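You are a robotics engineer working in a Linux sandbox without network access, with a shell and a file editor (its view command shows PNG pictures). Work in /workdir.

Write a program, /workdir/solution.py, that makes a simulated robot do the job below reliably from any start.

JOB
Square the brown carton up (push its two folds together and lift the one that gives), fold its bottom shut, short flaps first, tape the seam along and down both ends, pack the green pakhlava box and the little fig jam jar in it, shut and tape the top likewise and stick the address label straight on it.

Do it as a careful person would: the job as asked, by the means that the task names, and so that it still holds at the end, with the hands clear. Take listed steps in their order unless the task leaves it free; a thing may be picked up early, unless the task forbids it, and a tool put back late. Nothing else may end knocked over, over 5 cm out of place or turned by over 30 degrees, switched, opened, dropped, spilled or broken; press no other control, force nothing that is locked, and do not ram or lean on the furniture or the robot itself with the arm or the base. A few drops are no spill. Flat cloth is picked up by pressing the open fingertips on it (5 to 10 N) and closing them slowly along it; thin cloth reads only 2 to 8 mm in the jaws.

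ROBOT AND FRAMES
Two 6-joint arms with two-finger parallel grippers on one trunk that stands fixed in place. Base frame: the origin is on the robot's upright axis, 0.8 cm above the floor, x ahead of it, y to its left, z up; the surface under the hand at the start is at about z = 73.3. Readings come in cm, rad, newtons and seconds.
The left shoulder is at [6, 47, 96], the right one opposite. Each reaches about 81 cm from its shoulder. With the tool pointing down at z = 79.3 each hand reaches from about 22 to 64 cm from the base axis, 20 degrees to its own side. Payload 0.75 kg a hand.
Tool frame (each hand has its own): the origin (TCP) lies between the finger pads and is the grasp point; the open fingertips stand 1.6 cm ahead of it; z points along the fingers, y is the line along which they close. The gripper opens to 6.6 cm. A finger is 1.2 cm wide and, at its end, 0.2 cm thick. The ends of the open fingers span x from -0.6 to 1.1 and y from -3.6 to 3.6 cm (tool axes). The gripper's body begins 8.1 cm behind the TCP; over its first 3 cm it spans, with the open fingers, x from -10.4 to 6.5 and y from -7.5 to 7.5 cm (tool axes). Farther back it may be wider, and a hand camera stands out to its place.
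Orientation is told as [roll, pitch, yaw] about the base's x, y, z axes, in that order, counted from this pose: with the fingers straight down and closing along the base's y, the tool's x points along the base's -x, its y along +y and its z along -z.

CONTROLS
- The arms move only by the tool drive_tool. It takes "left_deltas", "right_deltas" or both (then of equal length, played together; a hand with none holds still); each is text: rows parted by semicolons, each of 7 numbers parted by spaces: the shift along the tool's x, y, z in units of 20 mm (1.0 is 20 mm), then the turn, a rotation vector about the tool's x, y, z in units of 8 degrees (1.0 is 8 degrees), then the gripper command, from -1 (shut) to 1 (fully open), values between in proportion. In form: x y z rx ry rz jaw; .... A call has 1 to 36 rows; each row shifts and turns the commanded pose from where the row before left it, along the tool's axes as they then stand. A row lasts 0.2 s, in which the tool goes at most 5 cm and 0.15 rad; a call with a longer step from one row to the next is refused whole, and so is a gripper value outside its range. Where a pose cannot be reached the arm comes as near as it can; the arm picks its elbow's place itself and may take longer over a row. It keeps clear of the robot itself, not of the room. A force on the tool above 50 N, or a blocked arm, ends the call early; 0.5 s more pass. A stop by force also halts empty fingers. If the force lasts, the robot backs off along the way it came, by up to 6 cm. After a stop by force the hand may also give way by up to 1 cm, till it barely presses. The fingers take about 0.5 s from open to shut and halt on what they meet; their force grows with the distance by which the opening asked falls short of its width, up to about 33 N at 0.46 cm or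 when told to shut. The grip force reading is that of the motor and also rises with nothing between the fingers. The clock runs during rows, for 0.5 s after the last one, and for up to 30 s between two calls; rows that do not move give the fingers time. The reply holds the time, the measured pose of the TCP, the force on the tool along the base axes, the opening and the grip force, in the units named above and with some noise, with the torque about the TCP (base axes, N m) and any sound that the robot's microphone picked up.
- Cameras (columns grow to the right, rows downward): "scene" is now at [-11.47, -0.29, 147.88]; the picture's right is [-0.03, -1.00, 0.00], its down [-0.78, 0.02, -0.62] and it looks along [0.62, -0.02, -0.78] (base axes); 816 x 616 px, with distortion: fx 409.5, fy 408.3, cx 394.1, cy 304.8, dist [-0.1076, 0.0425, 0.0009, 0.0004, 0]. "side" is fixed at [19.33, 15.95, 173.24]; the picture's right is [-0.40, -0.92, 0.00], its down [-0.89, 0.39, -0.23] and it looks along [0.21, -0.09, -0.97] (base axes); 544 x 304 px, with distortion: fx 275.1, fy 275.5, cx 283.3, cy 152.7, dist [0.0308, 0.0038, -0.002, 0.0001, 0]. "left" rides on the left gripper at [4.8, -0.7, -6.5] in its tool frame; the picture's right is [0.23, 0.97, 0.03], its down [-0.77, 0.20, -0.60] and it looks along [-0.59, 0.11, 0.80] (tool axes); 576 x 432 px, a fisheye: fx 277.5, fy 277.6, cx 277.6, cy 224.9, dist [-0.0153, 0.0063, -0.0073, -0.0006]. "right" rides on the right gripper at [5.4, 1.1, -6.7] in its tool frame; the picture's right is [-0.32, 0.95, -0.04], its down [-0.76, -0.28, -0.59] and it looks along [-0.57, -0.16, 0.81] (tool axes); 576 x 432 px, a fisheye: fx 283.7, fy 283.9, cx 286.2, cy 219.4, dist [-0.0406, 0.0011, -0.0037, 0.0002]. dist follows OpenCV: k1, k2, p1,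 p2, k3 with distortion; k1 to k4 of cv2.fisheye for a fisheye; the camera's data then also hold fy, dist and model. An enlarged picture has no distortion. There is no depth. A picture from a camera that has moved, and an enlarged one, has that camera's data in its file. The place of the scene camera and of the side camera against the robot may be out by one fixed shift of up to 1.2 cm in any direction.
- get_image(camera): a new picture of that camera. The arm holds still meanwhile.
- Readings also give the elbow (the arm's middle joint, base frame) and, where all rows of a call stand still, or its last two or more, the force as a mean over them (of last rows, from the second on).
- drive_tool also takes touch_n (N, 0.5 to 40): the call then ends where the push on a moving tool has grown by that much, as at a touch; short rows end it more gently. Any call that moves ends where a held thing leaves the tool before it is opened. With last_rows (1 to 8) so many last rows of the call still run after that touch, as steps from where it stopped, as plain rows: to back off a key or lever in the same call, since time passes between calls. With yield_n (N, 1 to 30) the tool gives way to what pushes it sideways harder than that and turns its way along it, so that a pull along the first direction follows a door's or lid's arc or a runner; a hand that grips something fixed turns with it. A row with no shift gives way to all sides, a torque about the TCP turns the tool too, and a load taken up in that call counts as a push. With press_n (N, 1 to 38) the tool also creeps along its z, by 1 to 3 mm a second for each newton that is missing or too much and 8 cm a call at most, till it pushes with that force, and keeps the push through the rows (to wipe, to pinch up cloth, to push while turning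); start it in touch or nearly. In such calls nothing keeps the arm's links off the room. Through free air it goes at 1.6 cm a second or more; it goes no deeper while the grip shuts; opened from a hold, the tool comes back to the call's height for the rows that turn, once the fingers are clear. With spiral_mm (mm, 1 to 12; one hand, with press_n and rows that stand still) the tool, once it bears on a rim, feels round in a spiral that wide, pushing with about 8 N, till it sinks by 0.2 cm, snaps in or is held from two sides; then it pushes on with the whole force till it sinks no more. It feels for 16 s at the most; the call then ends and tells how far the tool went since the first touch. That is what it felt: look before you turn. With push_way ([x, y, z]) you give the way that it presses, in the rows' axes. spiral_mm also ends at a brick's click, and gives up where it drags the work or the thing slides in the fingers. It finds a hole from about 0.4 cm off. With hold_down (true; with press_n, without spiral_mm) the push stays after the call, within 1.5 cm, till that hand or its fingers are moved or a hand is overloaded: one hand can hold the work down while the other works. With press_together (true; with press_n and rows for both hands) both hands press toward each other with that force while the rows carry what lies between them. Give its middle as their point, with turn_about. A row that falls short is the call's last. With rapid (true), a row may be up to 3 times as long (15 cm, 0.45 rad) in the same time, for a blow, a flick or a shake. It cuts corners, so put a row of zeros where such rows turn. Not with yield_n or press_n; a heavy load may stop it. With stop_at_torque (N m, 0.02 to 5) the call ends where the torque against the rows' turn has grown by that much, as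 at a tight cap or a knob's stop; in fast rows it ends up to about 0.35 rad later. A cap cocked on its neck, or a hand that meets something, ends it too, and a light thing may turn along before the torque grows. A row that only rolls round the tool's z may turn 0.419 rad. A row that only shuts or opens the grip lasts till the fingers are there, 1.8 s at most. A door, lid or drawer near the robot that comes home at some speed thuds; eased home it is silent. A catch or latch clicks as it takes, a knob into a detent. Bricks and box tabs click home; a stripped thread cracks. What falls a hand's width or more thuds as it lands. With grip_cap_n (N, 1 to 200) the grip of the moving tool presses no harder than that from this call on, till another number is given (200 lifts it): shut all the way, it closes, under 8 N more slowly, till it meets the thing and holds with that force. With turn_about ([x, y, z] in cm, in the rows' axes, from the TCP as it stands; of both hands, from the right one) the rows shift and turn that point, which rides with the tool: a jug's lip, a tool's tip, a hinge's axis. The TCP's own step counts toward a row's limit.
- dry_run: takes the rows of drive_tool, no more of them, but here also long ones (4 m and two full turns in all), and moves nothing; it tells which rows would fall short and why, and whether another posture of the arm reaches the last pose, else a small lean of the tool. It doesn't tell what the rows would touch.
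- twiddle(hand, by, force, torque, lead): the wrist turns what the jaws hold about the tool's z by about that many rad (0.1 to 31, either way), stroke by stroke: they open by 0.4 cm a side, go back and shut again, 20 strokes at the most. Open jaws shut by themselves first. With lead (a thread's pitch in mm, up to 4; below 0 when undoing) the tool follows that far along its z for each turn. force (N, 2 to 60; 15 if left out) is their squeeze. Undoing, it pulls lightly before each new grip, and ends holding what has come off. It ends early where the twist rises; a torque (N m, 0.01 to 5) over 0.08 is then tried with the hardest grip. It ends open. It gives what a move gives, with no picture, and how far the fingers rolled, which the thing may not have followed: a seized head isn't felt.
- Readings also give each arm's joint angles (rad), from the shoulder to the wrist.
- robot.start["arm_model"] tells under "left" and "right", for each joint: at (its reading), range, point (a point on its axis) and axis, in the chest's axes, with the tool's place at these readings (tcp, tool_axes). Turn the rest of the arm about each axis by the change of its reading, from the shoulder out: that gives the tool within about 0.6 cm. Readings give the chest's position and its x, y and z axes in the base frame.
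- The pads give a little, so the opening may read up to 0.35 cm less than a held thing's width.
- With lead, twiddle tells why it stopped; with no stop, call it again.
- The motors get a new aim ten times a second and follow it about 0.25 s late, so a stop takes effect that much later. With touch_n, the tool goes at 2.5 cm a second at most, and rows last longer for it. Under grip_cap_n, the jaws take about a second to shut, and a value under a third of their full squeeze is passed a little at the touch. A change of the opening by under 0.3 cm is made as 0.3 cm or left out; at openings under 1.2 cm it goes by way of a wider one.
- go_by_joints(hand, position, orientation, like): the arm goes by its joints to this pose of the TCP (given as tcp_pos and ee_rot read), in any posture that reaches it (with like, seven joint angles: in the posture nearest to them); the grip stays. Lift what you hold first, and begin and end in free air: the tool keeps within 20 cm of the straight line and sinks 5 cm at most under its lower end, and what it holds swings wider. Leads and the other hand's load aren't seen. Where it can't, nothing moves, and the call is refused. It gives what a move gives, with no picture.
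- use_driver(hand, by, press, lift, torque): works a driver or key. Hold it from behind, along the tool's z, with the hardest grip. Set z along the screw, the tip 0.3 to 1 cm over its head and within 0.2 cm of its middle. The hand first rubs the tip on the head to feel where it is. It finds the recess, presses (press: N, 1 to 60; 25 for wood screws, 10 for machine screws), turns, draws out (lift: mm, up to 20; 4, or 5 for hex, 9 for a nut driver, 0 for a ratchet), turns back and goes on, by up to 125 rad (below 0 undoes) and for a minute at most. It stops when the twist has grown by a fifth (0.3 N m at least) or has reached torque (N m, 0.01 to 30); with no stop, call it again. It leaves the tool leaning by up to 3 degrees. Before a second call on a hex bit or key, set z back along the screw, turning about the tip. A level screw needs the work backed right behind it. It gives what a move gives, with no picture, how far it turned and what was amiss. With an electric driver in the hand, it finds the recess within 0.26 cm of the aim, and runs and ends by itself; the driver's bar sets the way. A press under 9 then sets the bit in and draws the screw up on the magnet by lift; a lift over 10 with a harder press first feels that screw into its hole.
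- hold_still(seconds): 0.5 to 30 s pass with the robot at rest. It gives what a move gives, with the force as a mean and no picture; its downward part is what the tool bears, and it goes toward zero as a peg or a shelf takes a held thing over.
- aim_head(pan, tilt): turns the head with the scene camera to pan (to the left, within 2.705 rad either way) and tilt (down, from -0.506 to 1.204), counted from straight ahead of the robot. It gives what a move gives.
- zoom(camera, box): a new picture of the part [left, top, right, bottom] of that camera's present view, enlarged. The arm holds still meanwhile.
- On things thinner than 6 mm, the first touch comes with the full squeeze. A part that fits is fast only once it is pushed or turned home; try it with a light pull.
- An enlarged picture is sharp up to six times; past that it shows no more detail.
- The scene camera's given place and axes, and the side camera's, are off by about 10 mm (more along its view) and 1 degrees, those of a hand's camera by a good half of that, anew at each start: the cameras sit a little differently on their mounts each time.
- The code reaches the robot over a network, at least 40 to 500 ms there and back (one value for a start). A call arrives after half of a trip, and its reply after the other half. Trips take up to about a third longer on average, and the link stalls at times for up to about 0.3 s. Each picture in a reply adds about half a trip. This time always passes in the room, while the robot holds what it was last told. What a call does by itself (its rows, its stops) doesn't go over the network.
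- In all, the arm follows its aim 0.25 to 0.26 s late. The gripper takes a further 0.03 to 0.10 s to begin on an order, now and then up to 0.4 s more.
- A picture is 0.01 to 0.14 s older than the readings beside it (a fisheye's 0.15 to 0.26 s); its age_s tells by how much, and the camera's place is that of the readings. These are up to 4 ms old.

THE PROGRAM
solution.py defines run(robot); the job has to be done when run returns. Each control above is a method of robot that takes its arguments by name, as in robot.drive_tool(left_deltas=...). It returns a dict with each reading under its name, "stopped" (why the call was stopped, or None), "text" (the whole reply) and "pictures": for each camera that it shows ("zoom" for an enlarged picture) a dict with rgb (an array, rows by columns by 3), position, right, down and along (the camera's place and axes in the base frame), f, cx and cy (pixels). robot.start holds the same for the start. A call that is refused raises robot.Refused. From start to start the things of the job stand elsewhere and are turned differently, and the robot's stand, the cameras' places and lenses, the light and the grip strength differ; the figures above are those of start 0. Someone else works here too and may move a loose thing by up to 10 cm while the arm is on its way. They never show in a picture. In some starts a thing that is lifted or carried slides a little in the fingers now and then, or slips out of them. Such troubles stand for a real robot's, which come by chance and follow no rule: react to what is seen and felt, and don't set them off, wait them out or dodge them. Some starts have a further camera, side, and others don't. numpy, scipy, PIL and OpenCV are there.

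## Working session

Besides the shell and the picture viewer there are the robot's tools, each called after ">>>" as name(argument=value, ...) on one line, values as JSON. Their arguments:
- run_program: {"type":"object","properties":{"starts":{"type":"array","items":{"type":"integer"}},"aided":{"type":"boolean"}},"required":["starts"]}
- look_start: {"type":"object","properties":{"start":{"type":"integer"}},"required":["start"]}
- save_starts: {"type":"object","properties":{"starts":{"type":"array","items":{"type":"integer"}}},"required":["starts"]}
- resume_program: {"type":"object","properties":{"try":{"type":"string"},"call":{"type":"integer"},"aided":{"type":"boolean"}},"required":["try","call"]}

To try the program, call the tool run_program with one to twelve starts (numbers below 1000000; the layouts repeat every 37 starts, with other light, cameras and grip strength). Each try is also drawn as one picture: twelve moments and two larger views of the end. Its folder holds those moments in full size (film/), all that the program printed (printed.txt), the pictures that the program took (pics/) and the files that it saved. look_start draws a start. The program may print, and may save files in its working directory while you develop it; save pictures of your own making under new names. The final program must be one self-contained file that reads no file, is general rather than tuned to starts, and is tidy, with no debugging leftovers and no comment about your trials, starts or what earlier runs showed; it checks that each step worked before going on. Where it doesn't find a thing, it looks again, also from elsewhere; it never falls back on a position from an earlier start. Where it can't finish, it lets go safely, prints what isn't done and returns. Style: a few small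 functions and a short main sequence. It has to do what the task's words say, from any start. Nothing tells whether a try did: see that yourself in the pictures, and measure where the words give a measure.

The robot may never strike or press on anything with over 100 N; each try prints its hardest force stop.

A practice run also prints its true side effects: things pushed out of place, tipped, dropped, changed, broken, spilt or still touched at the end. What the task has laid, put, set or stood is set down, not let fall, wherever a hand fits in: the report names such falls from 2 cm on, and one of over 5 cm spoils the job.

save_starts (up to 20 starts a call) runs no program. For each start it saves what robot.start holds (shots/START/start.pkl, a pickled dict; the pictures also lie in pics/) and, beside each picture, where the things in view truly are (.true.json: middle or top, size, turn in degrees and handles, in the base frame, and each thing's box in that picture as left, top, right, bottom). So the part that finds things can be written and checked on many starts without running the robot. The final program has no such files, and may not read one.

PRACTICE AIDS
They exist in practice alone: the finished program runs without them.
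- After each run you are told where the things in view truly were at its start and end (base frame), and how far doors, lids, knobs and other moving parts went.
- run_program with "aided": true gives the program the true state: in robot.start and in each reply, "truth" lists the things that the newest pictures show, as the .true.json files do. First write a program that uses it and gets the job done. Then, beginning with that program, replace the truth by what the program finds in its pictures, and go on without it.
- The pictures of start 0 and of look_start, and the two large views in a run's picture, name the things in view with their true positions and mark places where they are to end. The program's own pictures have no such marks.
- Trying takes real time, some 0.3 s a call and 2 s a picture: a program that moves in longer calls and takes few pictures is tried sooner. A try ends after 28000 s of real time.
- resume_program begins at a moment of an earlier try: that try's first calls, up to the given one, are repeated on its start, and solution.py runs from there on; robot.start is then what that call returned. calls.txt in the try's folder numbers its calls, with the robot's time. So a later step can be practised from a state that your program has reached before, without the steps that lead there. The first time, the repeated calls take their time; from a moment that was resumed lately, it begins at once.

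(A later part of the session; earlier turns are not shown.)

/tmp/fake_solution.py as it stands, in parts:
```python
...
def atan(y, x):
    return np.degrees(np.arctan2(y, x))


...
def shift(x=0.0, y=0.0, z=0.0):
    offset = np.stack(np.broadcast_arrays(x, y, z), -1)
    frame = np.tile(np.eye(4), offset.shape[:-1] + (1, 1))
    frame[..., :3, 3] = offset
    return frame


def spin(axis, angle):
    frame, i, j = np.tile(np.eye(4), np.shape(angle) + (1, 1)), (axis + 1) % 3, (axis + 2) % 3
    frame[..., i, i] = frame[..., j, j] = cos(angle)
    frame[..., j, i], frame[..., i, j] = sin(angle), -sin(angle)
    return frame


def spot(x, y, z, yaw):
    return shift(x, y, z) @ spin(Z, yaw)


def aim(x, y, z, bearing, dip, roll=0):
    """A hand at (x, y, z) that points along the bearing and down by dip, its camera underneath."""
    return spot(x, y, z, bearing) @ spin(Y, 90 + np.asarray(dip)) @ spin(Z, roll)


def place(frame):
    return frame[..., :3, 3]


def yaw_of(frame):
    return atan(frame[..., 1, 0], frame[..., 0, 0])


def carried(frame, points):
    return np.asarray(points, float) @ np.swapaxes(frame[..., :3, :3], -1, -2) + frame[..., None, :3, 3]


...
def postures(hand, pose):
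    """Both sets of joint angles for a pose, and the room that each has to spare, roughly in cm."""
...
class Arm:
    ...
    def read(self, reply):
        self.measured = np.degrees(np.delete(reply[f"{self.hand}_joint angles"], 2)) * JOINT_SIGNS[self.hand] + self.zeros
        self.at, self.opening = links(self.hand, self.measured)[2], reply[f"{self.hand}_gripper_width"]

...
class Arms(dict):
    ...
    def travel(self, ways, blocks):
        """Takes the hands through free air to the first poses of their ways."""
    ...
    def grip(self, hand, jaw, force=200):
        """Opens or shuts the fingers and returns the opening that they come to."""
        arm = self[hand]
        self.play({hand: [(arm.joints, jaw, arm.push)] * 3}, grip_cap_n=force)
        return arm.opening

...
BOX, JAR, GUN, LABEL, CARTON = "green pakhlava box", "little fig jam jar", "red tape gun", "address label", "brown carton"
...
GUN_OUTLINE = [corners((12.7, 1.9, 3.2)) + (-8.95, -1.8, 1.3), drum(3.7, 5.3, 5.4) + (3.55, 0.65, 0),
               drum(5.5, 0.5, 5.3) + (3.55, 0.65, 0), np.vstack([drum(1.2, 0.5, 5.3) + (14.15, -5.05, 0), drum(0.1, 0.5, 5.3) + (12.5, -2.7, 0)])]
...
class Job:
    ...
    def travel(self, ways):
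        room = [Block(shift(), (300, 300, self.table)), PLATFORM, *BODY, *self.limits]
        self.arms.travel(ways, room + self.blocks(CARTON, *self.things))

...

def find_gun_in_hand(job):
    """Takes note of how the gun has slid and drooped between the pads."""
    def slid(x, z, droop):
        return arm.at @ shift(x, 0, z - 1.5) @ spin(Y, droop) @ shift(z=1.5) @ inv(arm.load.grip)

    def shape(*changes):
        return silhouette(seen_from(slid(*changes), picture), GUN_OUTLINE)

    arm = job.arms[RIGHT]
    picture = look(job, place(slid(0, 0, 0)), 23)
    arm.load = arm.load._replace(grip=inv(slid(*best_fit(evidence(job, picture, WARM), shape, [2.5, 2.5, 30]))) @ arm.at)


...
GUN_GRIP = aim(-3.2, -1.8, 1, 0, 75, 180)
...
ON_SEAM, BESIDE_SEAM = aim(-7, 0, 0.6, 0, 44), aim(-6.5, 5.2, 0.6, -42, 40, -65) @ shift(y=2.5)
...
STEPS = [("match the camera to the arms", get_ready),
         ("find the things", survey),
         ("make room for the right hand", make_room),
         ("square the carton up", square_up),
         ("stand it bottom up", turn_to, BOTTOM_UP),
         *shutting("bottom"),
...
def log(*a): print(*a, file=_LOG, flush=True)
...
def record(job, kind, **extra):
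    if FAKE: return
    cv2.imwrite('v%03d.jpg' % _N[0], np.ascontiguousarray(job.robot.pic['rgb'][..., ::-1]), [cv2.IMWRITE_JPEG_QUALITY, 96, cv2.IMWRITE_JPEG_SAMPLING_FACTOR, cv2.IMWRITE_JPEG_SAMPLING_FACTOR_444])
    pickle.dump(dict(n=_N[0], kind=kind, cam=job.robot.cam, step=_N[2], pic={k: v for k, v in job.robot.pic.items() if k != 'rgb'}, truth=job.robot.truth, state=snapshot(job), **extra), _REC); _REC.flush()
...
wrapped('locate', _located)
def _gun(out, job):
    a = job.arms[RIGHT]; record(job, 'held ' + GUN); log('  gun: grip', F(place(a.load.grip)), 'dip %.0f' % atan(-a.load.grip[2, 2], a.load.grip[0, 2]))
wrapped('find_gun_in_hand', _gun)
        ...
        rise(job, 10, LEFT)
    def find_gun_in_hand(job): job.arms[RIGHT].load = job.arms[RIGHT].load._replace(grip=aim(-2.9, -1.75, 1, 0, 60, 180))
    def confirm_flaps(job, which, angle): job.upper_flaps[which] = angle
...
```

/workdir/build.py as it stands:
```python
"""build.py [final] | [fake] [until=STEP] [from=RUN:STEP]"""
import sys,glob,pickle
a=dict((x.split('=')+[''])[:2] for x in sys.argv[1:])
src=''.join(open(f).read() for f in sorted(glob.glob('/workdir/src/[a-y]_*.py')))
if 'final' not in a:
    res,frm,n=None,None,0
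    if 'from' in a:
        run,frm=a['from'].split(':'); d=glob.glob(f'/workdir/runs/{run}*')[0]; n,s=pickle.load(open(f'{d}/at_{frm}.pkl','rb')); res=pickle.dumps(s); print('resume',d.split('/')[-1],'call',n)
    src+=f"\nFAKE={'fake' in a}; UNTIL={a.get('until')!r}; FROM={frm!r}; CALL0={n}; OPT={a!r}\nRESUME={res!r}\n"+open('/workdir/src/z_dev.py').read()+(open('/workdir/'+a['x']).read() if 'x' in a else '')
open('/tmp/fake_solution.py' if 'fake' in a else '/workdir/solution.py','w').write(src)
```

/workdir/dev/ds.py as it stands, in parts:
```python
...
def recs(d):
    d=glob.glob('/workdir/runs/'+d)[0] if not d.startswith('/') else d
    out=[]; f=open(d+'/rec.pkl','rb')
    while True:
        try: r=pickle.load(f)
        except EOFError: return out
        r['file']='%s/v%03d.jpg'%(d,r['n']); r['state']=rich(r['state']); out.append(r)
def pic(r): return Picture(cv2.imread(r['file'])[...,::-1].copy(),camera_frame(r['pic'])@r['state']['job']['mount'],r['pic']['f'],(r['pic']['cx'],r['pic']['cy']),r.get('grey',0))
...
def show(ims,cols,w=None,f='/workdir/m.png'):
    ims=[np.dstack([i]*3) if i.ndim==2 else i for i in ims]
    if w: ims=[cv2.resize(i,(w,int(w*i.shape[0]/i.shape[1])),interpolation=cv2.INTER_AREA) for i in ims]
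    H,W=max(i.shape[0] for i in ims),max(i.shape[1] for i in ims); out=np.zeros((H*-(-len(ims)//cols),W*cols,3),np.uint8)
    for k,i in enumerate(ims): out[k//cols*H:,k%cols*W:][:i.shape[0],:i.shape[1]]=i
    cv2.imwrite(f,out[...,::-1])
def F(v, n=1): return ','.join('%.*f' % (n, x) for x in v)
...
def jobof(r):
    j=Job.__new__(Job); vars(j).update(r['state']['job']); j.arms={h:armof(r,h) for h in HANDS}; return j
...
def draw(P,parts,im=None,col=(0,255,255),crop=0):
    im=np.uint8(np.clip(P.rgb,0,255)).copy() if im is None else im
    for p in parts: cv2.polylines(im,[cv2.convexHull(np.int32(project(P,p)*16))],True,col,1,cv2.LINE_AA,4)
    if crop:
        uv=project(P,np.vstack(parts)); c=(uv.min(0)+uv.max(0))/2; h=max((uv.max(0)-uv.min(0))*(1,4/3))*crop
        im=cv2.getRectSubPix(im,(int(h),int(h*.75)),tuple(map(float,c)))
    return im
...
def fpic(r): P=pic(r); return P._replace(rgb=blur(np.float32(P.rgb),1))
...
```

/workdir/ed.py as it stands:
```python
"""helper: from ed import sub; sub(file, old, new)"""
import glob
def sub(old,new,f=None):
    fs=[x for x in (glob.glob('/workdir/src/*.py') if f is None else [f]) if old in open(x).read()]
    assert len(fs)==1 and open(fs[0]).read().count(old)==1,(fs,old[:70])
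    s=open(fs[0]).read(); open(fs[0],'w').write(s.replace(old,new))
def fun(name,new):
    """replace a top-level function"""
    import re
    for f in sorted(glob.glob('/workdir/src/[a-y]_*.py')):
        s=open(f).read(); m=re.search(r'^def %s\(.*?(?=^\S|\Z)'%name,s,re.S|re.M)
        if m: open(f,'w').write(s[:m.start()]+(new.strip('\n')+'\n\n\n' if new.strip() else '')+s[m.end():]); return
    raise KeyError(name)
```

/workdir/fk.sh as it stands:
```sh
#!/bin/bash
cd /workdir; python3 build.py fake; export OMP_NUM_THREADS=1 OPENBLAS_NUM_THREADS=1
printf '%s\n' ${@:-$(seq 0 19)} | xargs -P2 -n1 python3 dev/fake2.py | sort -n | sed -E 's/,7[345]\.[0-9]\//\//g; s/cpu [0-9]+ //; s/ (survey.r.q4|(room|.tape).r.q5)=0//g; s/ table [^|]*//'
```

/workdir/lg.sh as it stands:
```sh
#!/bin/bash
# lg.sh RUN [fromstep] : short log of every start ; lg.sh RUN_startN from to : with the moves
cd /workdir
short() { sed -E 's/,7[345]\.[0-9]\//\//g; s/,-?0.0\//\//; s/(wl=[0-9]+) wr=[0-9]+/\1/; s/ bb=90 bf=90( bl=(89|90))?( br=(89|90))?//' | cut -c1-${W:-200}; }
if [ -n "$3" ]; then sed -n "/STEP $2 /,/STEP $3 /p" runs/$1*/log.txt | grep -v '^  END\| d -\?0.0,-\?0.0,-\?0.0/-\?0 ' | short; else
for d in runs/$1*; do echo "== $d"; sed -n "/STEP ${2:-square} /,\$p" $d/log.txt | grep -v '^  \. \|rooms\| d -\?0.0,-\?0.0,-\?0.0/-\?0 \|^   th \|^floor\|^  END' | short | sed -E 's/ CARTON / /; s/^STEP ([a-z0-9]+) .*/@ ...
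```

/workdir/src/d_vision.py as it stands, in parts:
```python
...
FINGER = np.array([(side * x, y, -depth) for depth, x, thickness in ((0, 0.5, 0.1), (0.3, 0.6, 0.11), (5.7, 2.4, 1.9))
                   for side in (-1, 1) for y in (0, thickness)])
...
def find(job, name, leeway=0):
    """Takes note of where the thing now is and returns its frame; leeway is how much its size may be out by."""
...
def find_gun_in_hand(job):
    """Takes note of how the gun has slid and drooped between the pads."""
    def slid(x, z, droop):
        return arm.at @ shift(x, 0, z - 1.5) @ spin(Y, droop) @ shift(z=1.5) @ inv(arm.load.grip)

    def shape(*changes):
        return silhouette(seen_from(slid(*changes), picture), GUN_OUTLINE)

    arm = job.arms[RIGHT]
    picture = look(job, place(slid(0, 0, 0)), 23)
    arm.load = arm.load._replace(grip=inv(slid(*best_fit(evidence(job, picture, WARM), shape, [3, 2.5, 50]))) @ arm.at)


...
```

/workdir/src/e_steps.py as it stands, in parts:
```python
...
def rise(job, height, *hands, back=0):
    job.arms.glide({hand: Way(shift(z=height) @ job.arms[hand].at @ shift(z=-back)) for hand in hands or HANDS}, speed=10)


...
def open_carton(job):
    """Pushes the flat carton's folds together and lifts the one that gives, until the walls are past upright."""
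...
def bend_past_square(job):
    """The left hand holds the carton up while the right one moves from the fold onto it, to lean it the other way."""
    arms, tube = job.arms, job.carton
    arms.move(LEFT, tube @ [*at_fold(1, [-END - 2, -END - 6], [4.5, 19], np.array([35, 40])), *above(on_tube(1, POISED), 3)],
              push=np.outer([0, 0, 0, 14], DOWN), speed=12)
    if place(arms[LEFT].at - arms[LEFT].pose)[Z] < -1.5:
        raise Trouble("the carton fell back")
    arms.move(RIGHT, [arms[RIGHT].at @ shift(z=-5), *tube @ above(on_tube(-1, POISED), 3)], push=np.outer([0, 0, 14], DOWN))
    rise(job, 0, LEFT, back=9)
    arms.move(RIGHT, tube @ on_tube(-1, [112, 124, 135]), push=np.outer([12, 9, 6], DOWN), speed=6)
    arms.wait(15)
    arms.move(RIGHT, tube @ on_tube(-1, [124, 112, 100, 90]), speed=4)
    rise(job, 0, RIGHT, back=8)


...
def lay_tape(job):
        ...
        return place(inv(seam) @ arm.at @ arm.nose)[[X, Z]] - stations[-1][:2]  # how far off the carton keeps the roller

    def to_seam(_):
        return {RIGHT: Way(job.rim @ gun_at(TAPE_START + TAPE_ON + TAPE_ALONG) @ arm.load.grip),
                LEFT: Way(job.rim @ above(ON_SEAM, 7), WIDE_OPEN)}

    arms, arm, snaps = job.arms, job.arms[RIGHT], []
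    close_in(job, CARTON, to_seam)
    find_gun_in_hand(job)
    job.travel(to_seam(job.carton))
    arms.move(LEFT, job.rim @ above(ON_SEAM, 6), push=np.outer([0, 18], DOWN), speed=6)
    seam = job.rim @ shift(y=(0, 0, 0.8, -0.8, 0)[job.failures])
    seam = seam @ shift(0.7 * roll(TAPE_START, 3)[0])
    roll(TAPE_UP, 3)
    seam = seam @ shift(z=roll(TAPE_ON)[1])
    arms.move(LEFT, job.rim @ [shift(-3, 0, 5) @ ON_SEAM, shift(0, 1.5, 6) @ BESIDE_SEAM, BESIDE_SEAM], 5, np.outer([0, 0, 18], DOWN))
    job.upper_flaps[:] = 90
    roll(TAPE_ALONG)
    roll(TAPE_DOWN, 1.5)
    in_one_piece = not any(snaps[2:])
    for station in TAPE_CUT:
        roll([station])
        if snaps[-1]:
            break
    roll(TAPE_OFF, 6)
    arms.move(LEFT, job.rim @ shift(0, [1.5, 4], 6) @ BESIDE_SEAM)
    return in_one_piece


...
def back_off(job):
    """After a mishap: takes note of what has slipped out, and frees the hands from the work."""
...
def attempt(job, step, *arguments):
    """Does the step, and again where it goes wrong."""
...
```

```bash
cd /workdir && cat > /tmp/l.py <<'EOF'
exec(open('/workdir/dev/ds.py').read())
ims=[]
for d in ('092_start38','092_start41','088_start1'):
  for r in [r for r in recs(d) if r['kind'].startswith('held')]:
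    j=jobof(r); a=j.arms['right']; a.load=a.load._replace(grip=GUN_GRIP); P=fpic(r)._replace(grey=j.grey)
    look=lambda *x: P
    find_gun_in_hand(j); g=a.load.grip; t=r['truth'].get(GUN); G=a.at@inv(g)
    print(d[-3:],r['n'],F(place(g)),'%.0f'%atan(-g[2,2],g[0,2]),'true centre in est frame',t and F(carried(inv(G),[t['centre']])[0]),t and (t.get('tilt'),t['yaw']), 'est tilt %.0f yaw %.0f'%(np.degrees(np.arccos(G[2,2])),yaw_of(G)),F(a.measured,0))
    if len(ims)<2: ims.append(draw(pic(r),[carried(G,p) for p in GUN_OUTLINE[2:]]+[carried(a.at,(FINGER+(0,1.1,0))*(1,s,1)) for s in (1,-1)],crop=1.7))
show(ims,2,620)
EOF
python3 /tmp/l.py;  W=175 ./lg.sh 092_start38 btape t2 | awk '/roller/{printf " %s;",$2}'
```

```text
t38 158 -3.3,-1.8,1.0 41 true centre in est frame -0.4,0.3,2.9 (123, 14.0) est tilt 123 yaw 14 17,-6,114,-75,-13,56
t38 323 -5.4,-1.8,1.0 41 true centre in est frame -2.4,0.4,3.1 (122, 10.0) est tilt 122 yaw 10 19,-1,125,-23,-21,5
t38 358 -5.3,-1.8,1.0 41 true centre in est frame -2.6,0.3,2.9 (123, 11.0) est tilt 123 yaw 11 20,-1,125,-23,-21,4
t38 393 -4.8,-1.8,0.9 42 true centre in est frame -1.7,0.3,3.0 (122, 11.0) est tilt 122 yaw 12 20,-1,125,-23,-21,5
t38 429 -4.1,-1.8,1.1 41 true centre in est frame -1.2,0.3,3.0 (123, 12.0) est tilt 123 yaw 12 21,-1,125,-24,-21,5
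t38 465 -3.4,-1.8,1.1 41 true centre in est frame -0.6,0.3,2.9 (123, 13.0) est tilt 123 yaw 13 21,-1,124,-23,-20,4
t41 161 -3.8,-1.8,0.8 73 true centre in est frame -0.2,0.0,2.2 (92, -49.0) est tilt 92 yaw -48 22,-6,115,-58,-8,41
t41 326 -4.1,-1.8,1.0 72 true centre in est frame -0.5,-0.1,2.4 (93, -44.0) est tilt 93 yaw -44 23,0,124,-14,-21,-3
rt1 158 -3.6,-1.8,0.9 69 true centre in est frame -0.2,0.4,2.9 (95, -34.0) est tilt 96 yaw -30 18,-14,123,-77,-14,58
rt1 200 -3.3,-1.8,0.9 65 true centre in est frame -0.2,0.5,2.9 (99, -13.0) est tilt 100 yaw -11 13,-4,112,-86,-27,63
rt1 253 -2.7,-1.8,0.8 51 true centre in est frame 0.5,0.5,2.8 (113, 4.0) est tilt 114 yaw 6 19,-15,123,-73,-12,55
rt1 290 -3.7,-1.8,0.8 62 true centre in est frame -0.3,0.4,2.9 (102, -6.0) est tilt 102 yaw -3 12,-4,113,-86,-27,63
rt1 457 -3.5,-1.8,1.2 66 true centre in est frame -0.3,0.4,2.9 (98, -25.0) est tilt 98 yaw -22 18,-8,132,-38,-24,17
 12.0,-0.4,-4.5; 10.0,-0.4,-1.5; 2.7,-0.3,1.0; -12.5,0.2,-0.7; -12.6,-0.1,-2.1; -12.4,-0.3,-4.0; -11.6,-0.6,-4.4; -0.8,-0.2,7.3;
```

View /workdir/m.png

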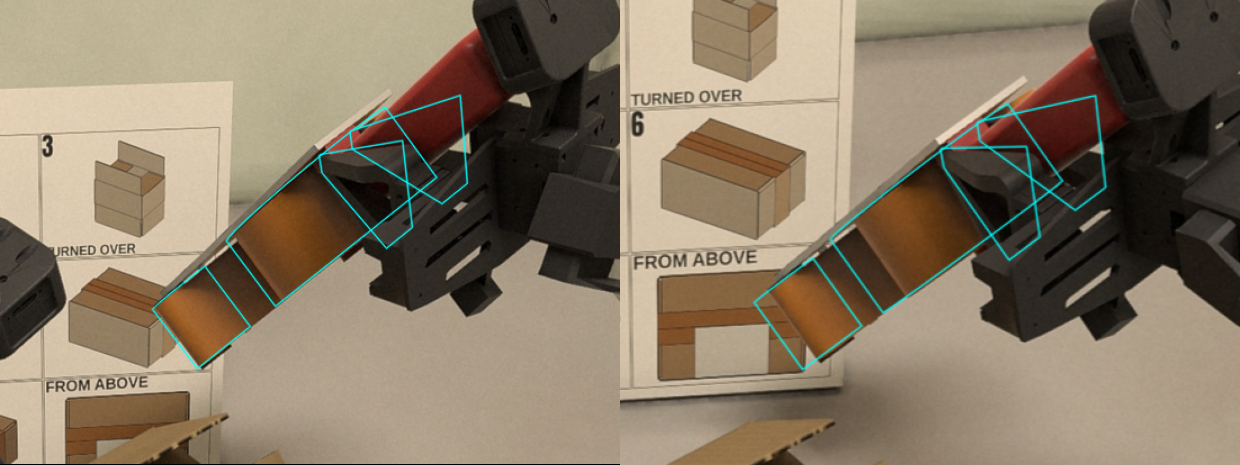

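```bash
cd /workdir && cat > /tmp/e.py <<'EOF'
from ed import *
sub("shape, [3, 2.5, 50])","shape, [slide, slide, droop])")
sub('''def find_gun_in_hand(job):
    """Takes note of how the gun has slid and drooped between the pads."""
    def slid(x, z, droop):
        return arm.at @ shift(x, 0, z - 1.5) @ spin(Y, droop)''','''def find_gun_in_hand(job, slide, droop):
    """Takes note of how the gun has slid and drooped between the pads, by that much at most."""
    def slid(x, z, turn):
        return arm.at @ shift(x, 0, z - 1.5) @ spin(Y, turn)''')
sub('''    find_gun_in_hand(job)
    job.travel(to_seam(job.carton))
''','''    for slide, droop in ((0, 50), (2.5, 20)):
        find_gun_in_hand(job, slide, droop)
        job.travel(to_seam(job.carton))
''')
sub("def _gun(out, job):\n    a = job.arms[RIGHT]; record(job, 'held ' + GUN); log('  gun: grip', F(place(a.load.grip)), 'dip %.0f' % atan(-a.load.grip[2, 2], a.load.grip[0, 2]))",
    "def _gun(out, job, *_):\n    a = job.arms[RIGHT]; record(job, 'held ' + GUN); t = job.robot.truth.get(GUN); log('  gun: grip', F(place(a.load.grip)), 'dip %.0f' % atan(-a.load.grip[2, 2], a.load.grip[0, 2]), 'true', t and F(carried(inv(a.at @ inv(a.load.grip)), [t['centre']])[0] - (0, 0, 2.9)))")
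sub("def find_gun_in_hand(job): job.arms[RIGHT].load = job.arms[RIGHT].load._replace(grip=aim(-2.9, -1.75, 1, 0, 60, 180))","def find_gun_in_hand(job, *_): job.arms[RIGHT].load = job.arms[RIGHT].load._replace(grip=aim(-2.9, -1.75, 1, 0, 41, 180))")
EOF
PYTHONPATH=. python3 /tmp/e.py; sed -i 's/if place(arms\[LEFT\].at - arms\[LEFT\].pose)\[Z\] < -1.5:/if place(arms[LEFT].at - arms[LEFT].pose)[Z] < -1.5:/' src/e_steps.py; sed -i 's|python3 build.py fake;|python3 build.py fake; sed -i "s/\\[Z\\] < -1.5:/[Z] < -15:/" /tmp/fake_solution.py;|' fk.sh; ./fk.sh | sed -E 's/ work.*\| / /; s/ ready.r.q4=0//; s/ lay.both.gap=[-0-9.]+//'
```

```text
0 DONE 352 t=759 btape.l.q2=0
1 DONE 345 t=733 btape.l.q2=0 ttape.l.q2=0
2 DONE 352 t=774
3 DONE 345 t=751 btape.l.q2=0
4 DONE 341 t=740 btape.l.q2=0 jar.l.addre=0.1
5 DONE 345 t=741 square.l.q5=0 jar.l.q3=0
6 DONE 340 t=739 btape.l.q2=0
7 DONE 346 t=745 btape.l.q2=0
8 DONE 347 t=746 bshort.r.q2=0 blong.r.q2=0
9 DONE 345 t=733 btape.l.q2=0
10 DONE 349 t=757 box.l.littl=0.2
11 DONE 344 t=720 survey.l.q2=0 square.l.q1=0 btape.l.q2=0
12 DONE 344 t=735 btape.r.q3=0 jar.l.q3=0 ttape.r.q3=0
13 DONE 351 t=768 square.l.q1=0 btape.l.q2=0 back.l.q3=0
14 DONE 335 t=728 back.l.q3=0
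15 DONE 345 t=747 btape.l.q2=0
16 DONE 345 t=738 square.l.q1=0
17 DONE 344 t=728
18 DONE 351 t=761 btape.l.q2=0
19 DONE 351 t=776 btape.r.q3=0 btape.l.q2=0 jar.l.q3=0 ttape.r.q3=0
```

```bash
cd /workdir && cat > /tmp/l.py <<'EOF'
exec(open('/workdir/dev/ds.py').read())
for w in ((43,-16,-59),(43,-14,-59)):
    rim=spot(w[0],w[1],74,w[2])@shift(z=17.9)
    print([F(postures(LEFT,rim@p)[1].max(0)[None]) for p in (ON_SEAM,shift(z=7)@ON_SEAM,BESIDE_SEAM,shift(0,1.5,6)@BESIDE_SEAM,shift(0,4,6)@BESIDE_SEAM,shift(-2,1.5,5)@BESIDE_SEAM,shift(-5,3,6)@BESIDE_SEAM)])
EOF
python3 /tmp/l.py
cat > /tmp/e.py <<'EOF'
from ed import *
sub("shift(0, 1.5, 6) @ BESIDE_SEAM, BESIDE_SEAM]","shift(-2, 1.5, 5.5) @ BESIDE_SEAM, BESIDE_SEAM]")
sub("shift(0, [1.5, 4], 6) @ BESIDE_SEAM","shift([-2, -5], [1.5, 3], 5.5) @ BESIDE_SEAM")
EOF
PYTHONPATH=. python3 /tmp/e.py
cat > dev/x5.py <<'EOF'

def _x(job):
    find(job, CARTON); open_carton(job)
    rise(job, 0, RIGHT, back=9); back_off(job)
    attempt(job, square_up)
STEPS[3] = ('x', _x)
EOF
python3 build.py from=092_start44:square until=t1 trace=square
```

```text
['6.8', '4.8', '1.4', '-0.3', '-1.1', '1.8', '3.7']
['8.5', '6.5', '2.7', '0.9', '0.0', '3.0', '4.8']
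resume 092_start44 call 65
```

>>> resume_program(try="092_start44", call=65, aided=true)

```text
start 44: the program ran to its end; ended at 236 s after 49 calls; force stops 0; side effects: none; picture: runs/095_start44/film.png
truly, at the start (base frame, cm): brown carton middle [40.5, -2.8, 73.3], turned -82.0 degrees; green pakhlava box middle [43.0, 35.0, 74.8], turned -2.0 degrees; brown carton inside top [36.1, -3.4, 81.0], turned -82.0 degrees; little fig jam jar middle [39.4, 21.6, 75.8], turned -87.0 degrees; address label middle [59.7, 35.5, 80.6], turned -117.0 degrees; brown carton left bottom flap middle [31.6, -0.4, 74.0], turned to 0.0 degrees (shut 90.0, open 0.0); brown carton front bottom flap middle [31.7, -3.9, 73.3], turned to 0.0 degrees (shut 90.0, open 0.0); label feeder middle [62.0, 34.3, 76.9], turned -117.0 degrees; brown carton left wall middle [40.0, 0.7, 74.0], turned to 2.0 degrees (shut 90.0, open 0.0); brown carton back bottom flap middle [33.7, -18.8, 74.2], turned to 0.0 degrees (shut 90.0, open 0.0); brown carton left top flap middle [48.5, 1.9, 74.0], turned to 0.0 degrees (shut 90.0, open 0.0); brown carton back wall middle [42.5, -17.6, 74.2], turned to 178.0 degrees (shut 90.0, open 0.0); brown carton front top flap middle [49.3, -1.6, 73.3], turned to 0.0 degrees (shut 90.0, open 0.0); brown carton back top flap middle [51.3, -16.4, 74.2], turned to 0.0 degrees (shut 90.0, open 0.0)
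truly, at the end (base frame, cm): brown carton middle [40.6, -11.9, 73.3], turned -75.0 degrees; green pakhlava box middle [43.0, 35.0, 74.8], turned -2.0 degrees; brown carton inside top [36.3, -13.0, 81.0], turned -75.0 degrees; little fig jam jar middle [39.4, 21.6, 75.8], turned -87.0 degrees; address label middle [59.7, 35.5, 80.6], turned -117.0 degrees; brown carton back wall middle [41.4, -15.0, 88.3], turned to 102.5 degrees (shut 90.0, open 0.0); brown carton back bottom flap middle [32.8, -17.3, 88.3], turned to 0.2 degrees (shut 90.0, open 0.0); brown carton back top flap middle [50.0, -12.7, 88.3], turned to 0.2 degrees (shut 90.0, open 0.0); brown carton right wall middle [43.8, -24.3, 80.8], turned to 77.5 degrees (shut 90.0, open 0.0); brown carton left wall middle [38.1, -2.6, 80.9], turned to 77.5 degrees (shut 90.0, open 0.0); brown carton right bottom flap middle [35.6, -26.4, 80.8], turned to 0.0 degrees (shut 90.0, open 0.0); brown carton right top flap middle [52.1, -22.1, 80.8], turned to 0.0 degrees (shut 90.0, open 0.0); brown carton left top flap middle [46.4, -0.5, 80.9], turned to -0.0 degrees (shut 90.0, open 0.0); brown carton left bottom flap middle [29.9, -4.8, 80.9], turned to -0.0 degrees (shut 90.0, open 0.0); brown carton front bottom flap middle [32.0, -14.2, 73.3], turned to 0.0 degrees (shut 90.0, open 0.0); brown carton front top flap middle [49.2, -9.6, 73.3], turned to 0.1 degrees (shut 90.0, open 0.0)
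truly, parts that move: brown carton left bottom flap turns from 90 (shut) to 0 (open) degrees: 0 at the start, 0 to 0 on the way, -0 at the end; brown carton front bottom flap turns from 90 (shut) to 0 (open) degrees: 0 at the start, 0 to 0 on the way, 0 at the end; brown carton left wall turns from 90 (shut) to 0 (open) degrees: 2 at the start, 2 to 125.7 on the way, 77.5 at the end; brown carton back bottom flap turns from 90 (shut) to 0 (open) degrees: 0 at the start, 0 to 0.2 on the way, 0.2 at the end; brown carton left top flap turns from 90 (shut) to 0 (open) degrees: 0 at the start, 0 to 0 on the way, -0 at the end; brown carton back wall turns from 90 (shut) to 0 (open) degrees: 178 at the start, 54.3 to 178 on the way, 102.5 at the end; brown carton front top flap turns from 90 (shut) to 0 (open) degrees: 0 at the start, 0 to 0.1 on the way, 0.1 at the end; brown carton back top flap turns from 90 (shut) to 0 (open) degrees: 0 at the start, 0 to 0.2 on the way, 0.2 at the end
```

```bash
cd /workdir && W=150 ./lg.sh 095_start44 square xx | grep -v 'chord\|rise\|travel' | sed -n '14,60p'; python3 build.py from=092_start44:square until=t1 trace=square x=dev/x5.py
```

```text
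  . 82 open_to:1072 l e=-0.1,-0.1,0.0 r0 F=-5,17,12 w0.0 r e=-0.3,0.3,0.2 r1 F=0,-13,-1 w3.7
      83 -1.8,1.1/-1 wl=26
  . 84 open_to:1072 l e=-0.0,-0.2,0.1 r0 F=2,1,3 w0.0 r e=0.1,-0.1,-0.1 r0 F=-1,-3,-4 w3.5
      85 -4.7,1.2/-1 wl=60
  . 86 open_to:1072 l e=-0.4,-0.5,0.2 r1 F=7,-6,-6 w3.0 r e=-0.6,0.1,-1.4 r2 F=-2,-1,6 w3.4
      87 3.4,0.0/2 wl=115
  . 88 bend_past_square:1105 l e=-1.0,0.7,-2.3 r4 F=2,-1,5 w3.0
      89 1.2,0.0/2 dz0.2 tilt 2 wl=122
RETRY the carton fell back
      91 -5.3,0.4/5 wl=75
      93 -4.2,0.5/5 wl=66
  94 SEE carton s q1.23 39.4,-9.4/-78 d -4.3,-0.8/4 v 68 err -1.3,-0.1/-1.1 wl=66
      97 0.1,1.3/1 wl=66
  98 SEE carton s q0.96 39.5,-9.3/-78 d -0.1,0.0/0 v 68 err -1.3,-0.1/-0.7 wl=66
  rooms best_drift 6 3.6,2.7,5.5,7.0
  . 99 open_carton:1094 l e=-0.1,0.2,-0.1 r0 F=0,2,14 w0.0
      100 0.2,1.3/1 wl=66
      102 0.2,1.3/1 wl=66
  . 103 open_to:1072 l e=-0.0,-0.0,-0.0 r0 F=1,2,8 w0.0 r e=0.8,-0.5,1.1 r2 F=2,-8,16 w3.4
      104 -0.2,1.6/2 wl=63
  . 105 open_to:1072 l e=-0.3,-0.4,0.2 r1 F=5,-5,-5 w3.0 r e=-0.4,0.2,-1.3 r2 F=1,1,5 w3.5
      106 5.2,0.8/3 wl=125
  . 107 bend_past_square:1105 l e=-1.1,0.9,-2.6 r4 F=0,0,4 w3.0
      108 1.4,0.8/3 wl=125
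RETRY the carton fell back
      110 -1.4,0.7/4 wl=108
      112 0.5,0.6/3 wl=77
  113 SEE carton s q1.25 39.9,-13.5/-76 d 0.3,-0.5/2 v 79 err -1.1,-0.0/-1.0 wl=77
STEP t1 113 t=230
DONE 113 t=230
resume 092_start44 call 65
```

>>> resume_program(try="092_start44", call=65, aided=true)

```text
start 44: the program ran to its end; ended at 1558 s after 621 calls; force stops 0; side effects: none; picture: runs/096_start44/film.png
truly, at the start (base frame, cm): brown carton middle [40.5, -2.8, 73.3], turned -82.0 degrees; green pakhlava box middle [43.0, 35.0, 74.8], turned -2.0 degrees; brown carton inside top [36.1, -3.4, 81.0], turned -82.0 degrees; little fig jam jar middle [39.4, 21.6, 75.8], turned -87.0 degrees; address label middle [59.7, 35.5, 80.6], turned -117.0 degrees; brown carton left bottom flap middle [31.6, -0.4, 74.0], turned to 0.0 degrees (shut 90.0, open 0.0); brown carton front bottom flap middle [31.7, -3.9, 73.3], turned to 0.0 degrees (shut 90.0, open 0.0); label feeder middle [62.0, 34.3, 76.9], turned -117.0 degrees; brown carton left wall middle [40.0, 0.7, 74.0], turned to 2.0 degrees (shut 90.0, open 0.0); brown carton back bottom flap middle [33.7, -18.8, 74.2], turned to 0.0 degrees (shut 90.0, open 0.0); brown carton left top flap middle [48.5, 1.9, 74.0], turned to 0.0 degrees (shut 90.0, open 0.0); brown carton back wall middle [42.5, -17.6, 74.2], turned to 178.0 degrees (shut 90.0, open 0.0); brown carton front top flap middle [49.3, -1.6, 73.3], turned to 0.0 degrees (shut 90.0, open 0.0); brown carton back top flap middle [51.3, -16.4, 74.2], turned to 0.0 degrees (shut 90.0, open 0.0)
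truly, at the end (base frame, cm): brown carton middle [36.2, -12.4, 73.3], turned -70.0 degrees; green pakhlava box middle [43.0, 35.0, 74.8], turned -2.0 degrees; brown carton inside top [32.0, -13.9, 81.0], turned -70.0 degrees; little fig jam jar middle [39.4, 21.6, 75.8], turned -87.0 degrees; address label middle [59.7, 35.5, 80.6], turned -117.0 degrees; brown carton back wall middle [40.5, -24.2, 81.8], turned to 147.5 degrees (shut 90.0, open 0.0); brown carton back bottom flap middle [32.2, -27.3, 81.7], turned to 0.2 degrees (shut 90.0, open 0.0); brown carton right wall middle [42.2, -28.8, 77.4], turned to 32.5 degrees (shut 90.0, open 0.0); brown carton back top flap middle [48.9, -21.2, 81.7], turned to 0.2 degrees (shut 90.0, open 0.0); brown carton right bottom flap middle [34.2, -31.6, 77.4], turned to -0.0 degrees (shut 90.0, open 0.0); brown carton right top flap middle [50.1, -25.9, 77.4], turned to -0.0 degrees (shut 90.0, open 0.0); red tape gun middle [54.9, -49.5, 76.0], turned 50.0 degrees; label feeder middle [62.0, 34.3, 76.9], turned -117.0 degrees; brown carton left wall middle [34.6, -7.9, 77.7], turned to 32.5 degrees (shut 90.0, open 0.0); brown carton left bottom flap middle [26.6, -10.7, 77.7], turned to -0.0 degrees (shut 90.0, open 0.0); brown carton front bottom flap middle [27.9, -15.4, 73.3], turned to 0.0 degrees (shut 90.0, open 0.0)
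truly, parts that move: brown carton left bottom flap turns from 90 (shut) to 0 (open) degrees: 0 at the start, 0 to 0 on the way, -0 at the end; brown carton front bottom flap turns from 90 (shut) to 0 (open) degrees: 0 at the start, 0 to 0.1 on the way, 0 at the end; brown carton left wall turns from 90 (shut) to 0 (open) degrees: 2 at the start, 2 to 117.2 on the way, 32.5 at the end; brown carton back bottom flap turns from 90 (shut) to 0 (open) degrees: 0 at the start, 0 to 0.2 on the way, 0.2 at the end; brown carton left top flap turns from 90 (shut) to 0 (open) degrees: 0 at the start, 0 to 0 on the way, -0 at the end; brown carton back wall turns from 90 (shut) to 0 (open) degrees: 178 at the start, 62.8 to 178 on the way, 147.5 at the end; brown carton front top flap turns from 90 (shut) to 0 (open) degrees: 0 at the start, 0 to 0 on the way, 0 at the end; brown carton back top flap turns from 90 (shut) to 0 (open) degrees: 0 at the start, 0 to 0.2 on the way, 0.2 at the end
```

```bash
cd /workdir && W=150 ./lg.sh 096_start44 square xx | grep -v 'chord\|rise\|travel' | sed -n '18,60p'
```

```text
  . 86 open_to:1072 l e=-0.5,-0.5,-0.0 r1 F=7,-7,-7 w3.1 r e=-0.6,0.1,-1.5 r2 F=-2,-1,5 w3.4
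      87 3.6,0.3/2 wl=117
      89 3.6,0.4/1 wl=55
RETRY None
      91 3.6,0.4/1 wl=55
      93 3.6,0.4/1 wl=55
  94 SEE carton s q1.34 40.4,-17.2/-81 d 3.5,-0.9/1 v 56 err -1.3,-0.1/0.2 wl=55
      97 0.1,1.3/-0 wl=55
  98 SEE carton s q1.12 40.6,-17.2/-80 d 0.0,0.2/0 v 55 err -1.1,-0.0/0.8 wl=55
  rooms best_drift 0 3.5,2.9,7.0,6.6
  . 99 open_carton:1094 l e=-0.3,0.2,-0.0 r1 F=-9,11,14 w0.0
      100 0.1,1.1/-1 wl=55
      102 0.1,1.1/-1 wl=55
  . 103 open_to:1072 l e=-0.2,-0.1,0.1 r0 F=-5,8,0 w0.0 r e=0.3,-0.5,0.3 r1 F=2,-5,4 w3.5
      104 -0.7,1.4/0 wl=52
  . 105 open_to:1072 l e=0.2,0.4,-0.8 r1 F=8,-4,-11 w3.1 r e=1.0,0.3,1.8 r3 F=-8,-5,33 w3.1
      106 -5.6,1.7/2 dz1.0 tilt 6 wl=94
  . 107 bend_past_square:1105 l e=-0.4,0.1,-0.2 r1 F=1,1,19 w3.0
      108 -0.4,1.7/2 wl=86
  . 109 bend_past_square:1109 r e=-0.5,-0.6,-1.5 r2 F=1,0,2 w3.5
      110 -4.5,0.6/0 wl=55
      112 -4.5,0.6/0 wl=55
  . 113 bend_past_square:1111 r e=-0.2,-0.4,-0.6 r1 F=-7,-4,3 w3.5
      114 -10.1,0.6/3 wl=42
  . 115 bend_past_square:1112
      116 -10.1,0.6/3 wl=42
  . 117 bend_past_square:1113 r e=-0.1,0.1,-0.0 r0 F=8,4,-4 w3.5
      118 -10.1,0.5/3 wl=41
      120 -10.1,0.5/3 wl=41
  121 SEE carton s q1.06 37.3,-2.9/-78 d -10.2,-0.8/3 v 42 err -1.3,-0.1/-0.6 wl=41
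RETRY the carton did not stay square
      123 0.2,1.3/1 wl=41
      125 0.2,1.3/1 wl=41
  127 SEE carton s q1.16 37.3,-3.0/-78 d -0.0,-0.1/-0 v 43 err -1.3,-0.1/-0.8 wl=41
      129 0.2,1.3/1 wl=41
  rooms best_drift 12 2.0,3.3,4.0,5.6
  . 131 open_carton:1094 l e=-0.3,0.2,-0.0 r0 F=-6,9,20 w0.0
      132 0.2,1.3/1 wl=41
      134 0.2,1.3/1 wl=41
  . 135 open_to:1072 l e=-0.2,-0.1,0.0 r0 F=1,-0,0 w0.0 r e=-0.6,0.6,0.0 r1 F=1,1,-4 w3.5
      136 -0.5,1.3/-0 wl=40
  . 137 open_to:1072 l e=-0.3,-0.3,0.1 r1 F=2,-3,1 w3.0 r e=-1.0,-0.2,-2.0 r3 F=-7,-4,2 w3.5
      138 12.1,1.5/1 wl=40
```

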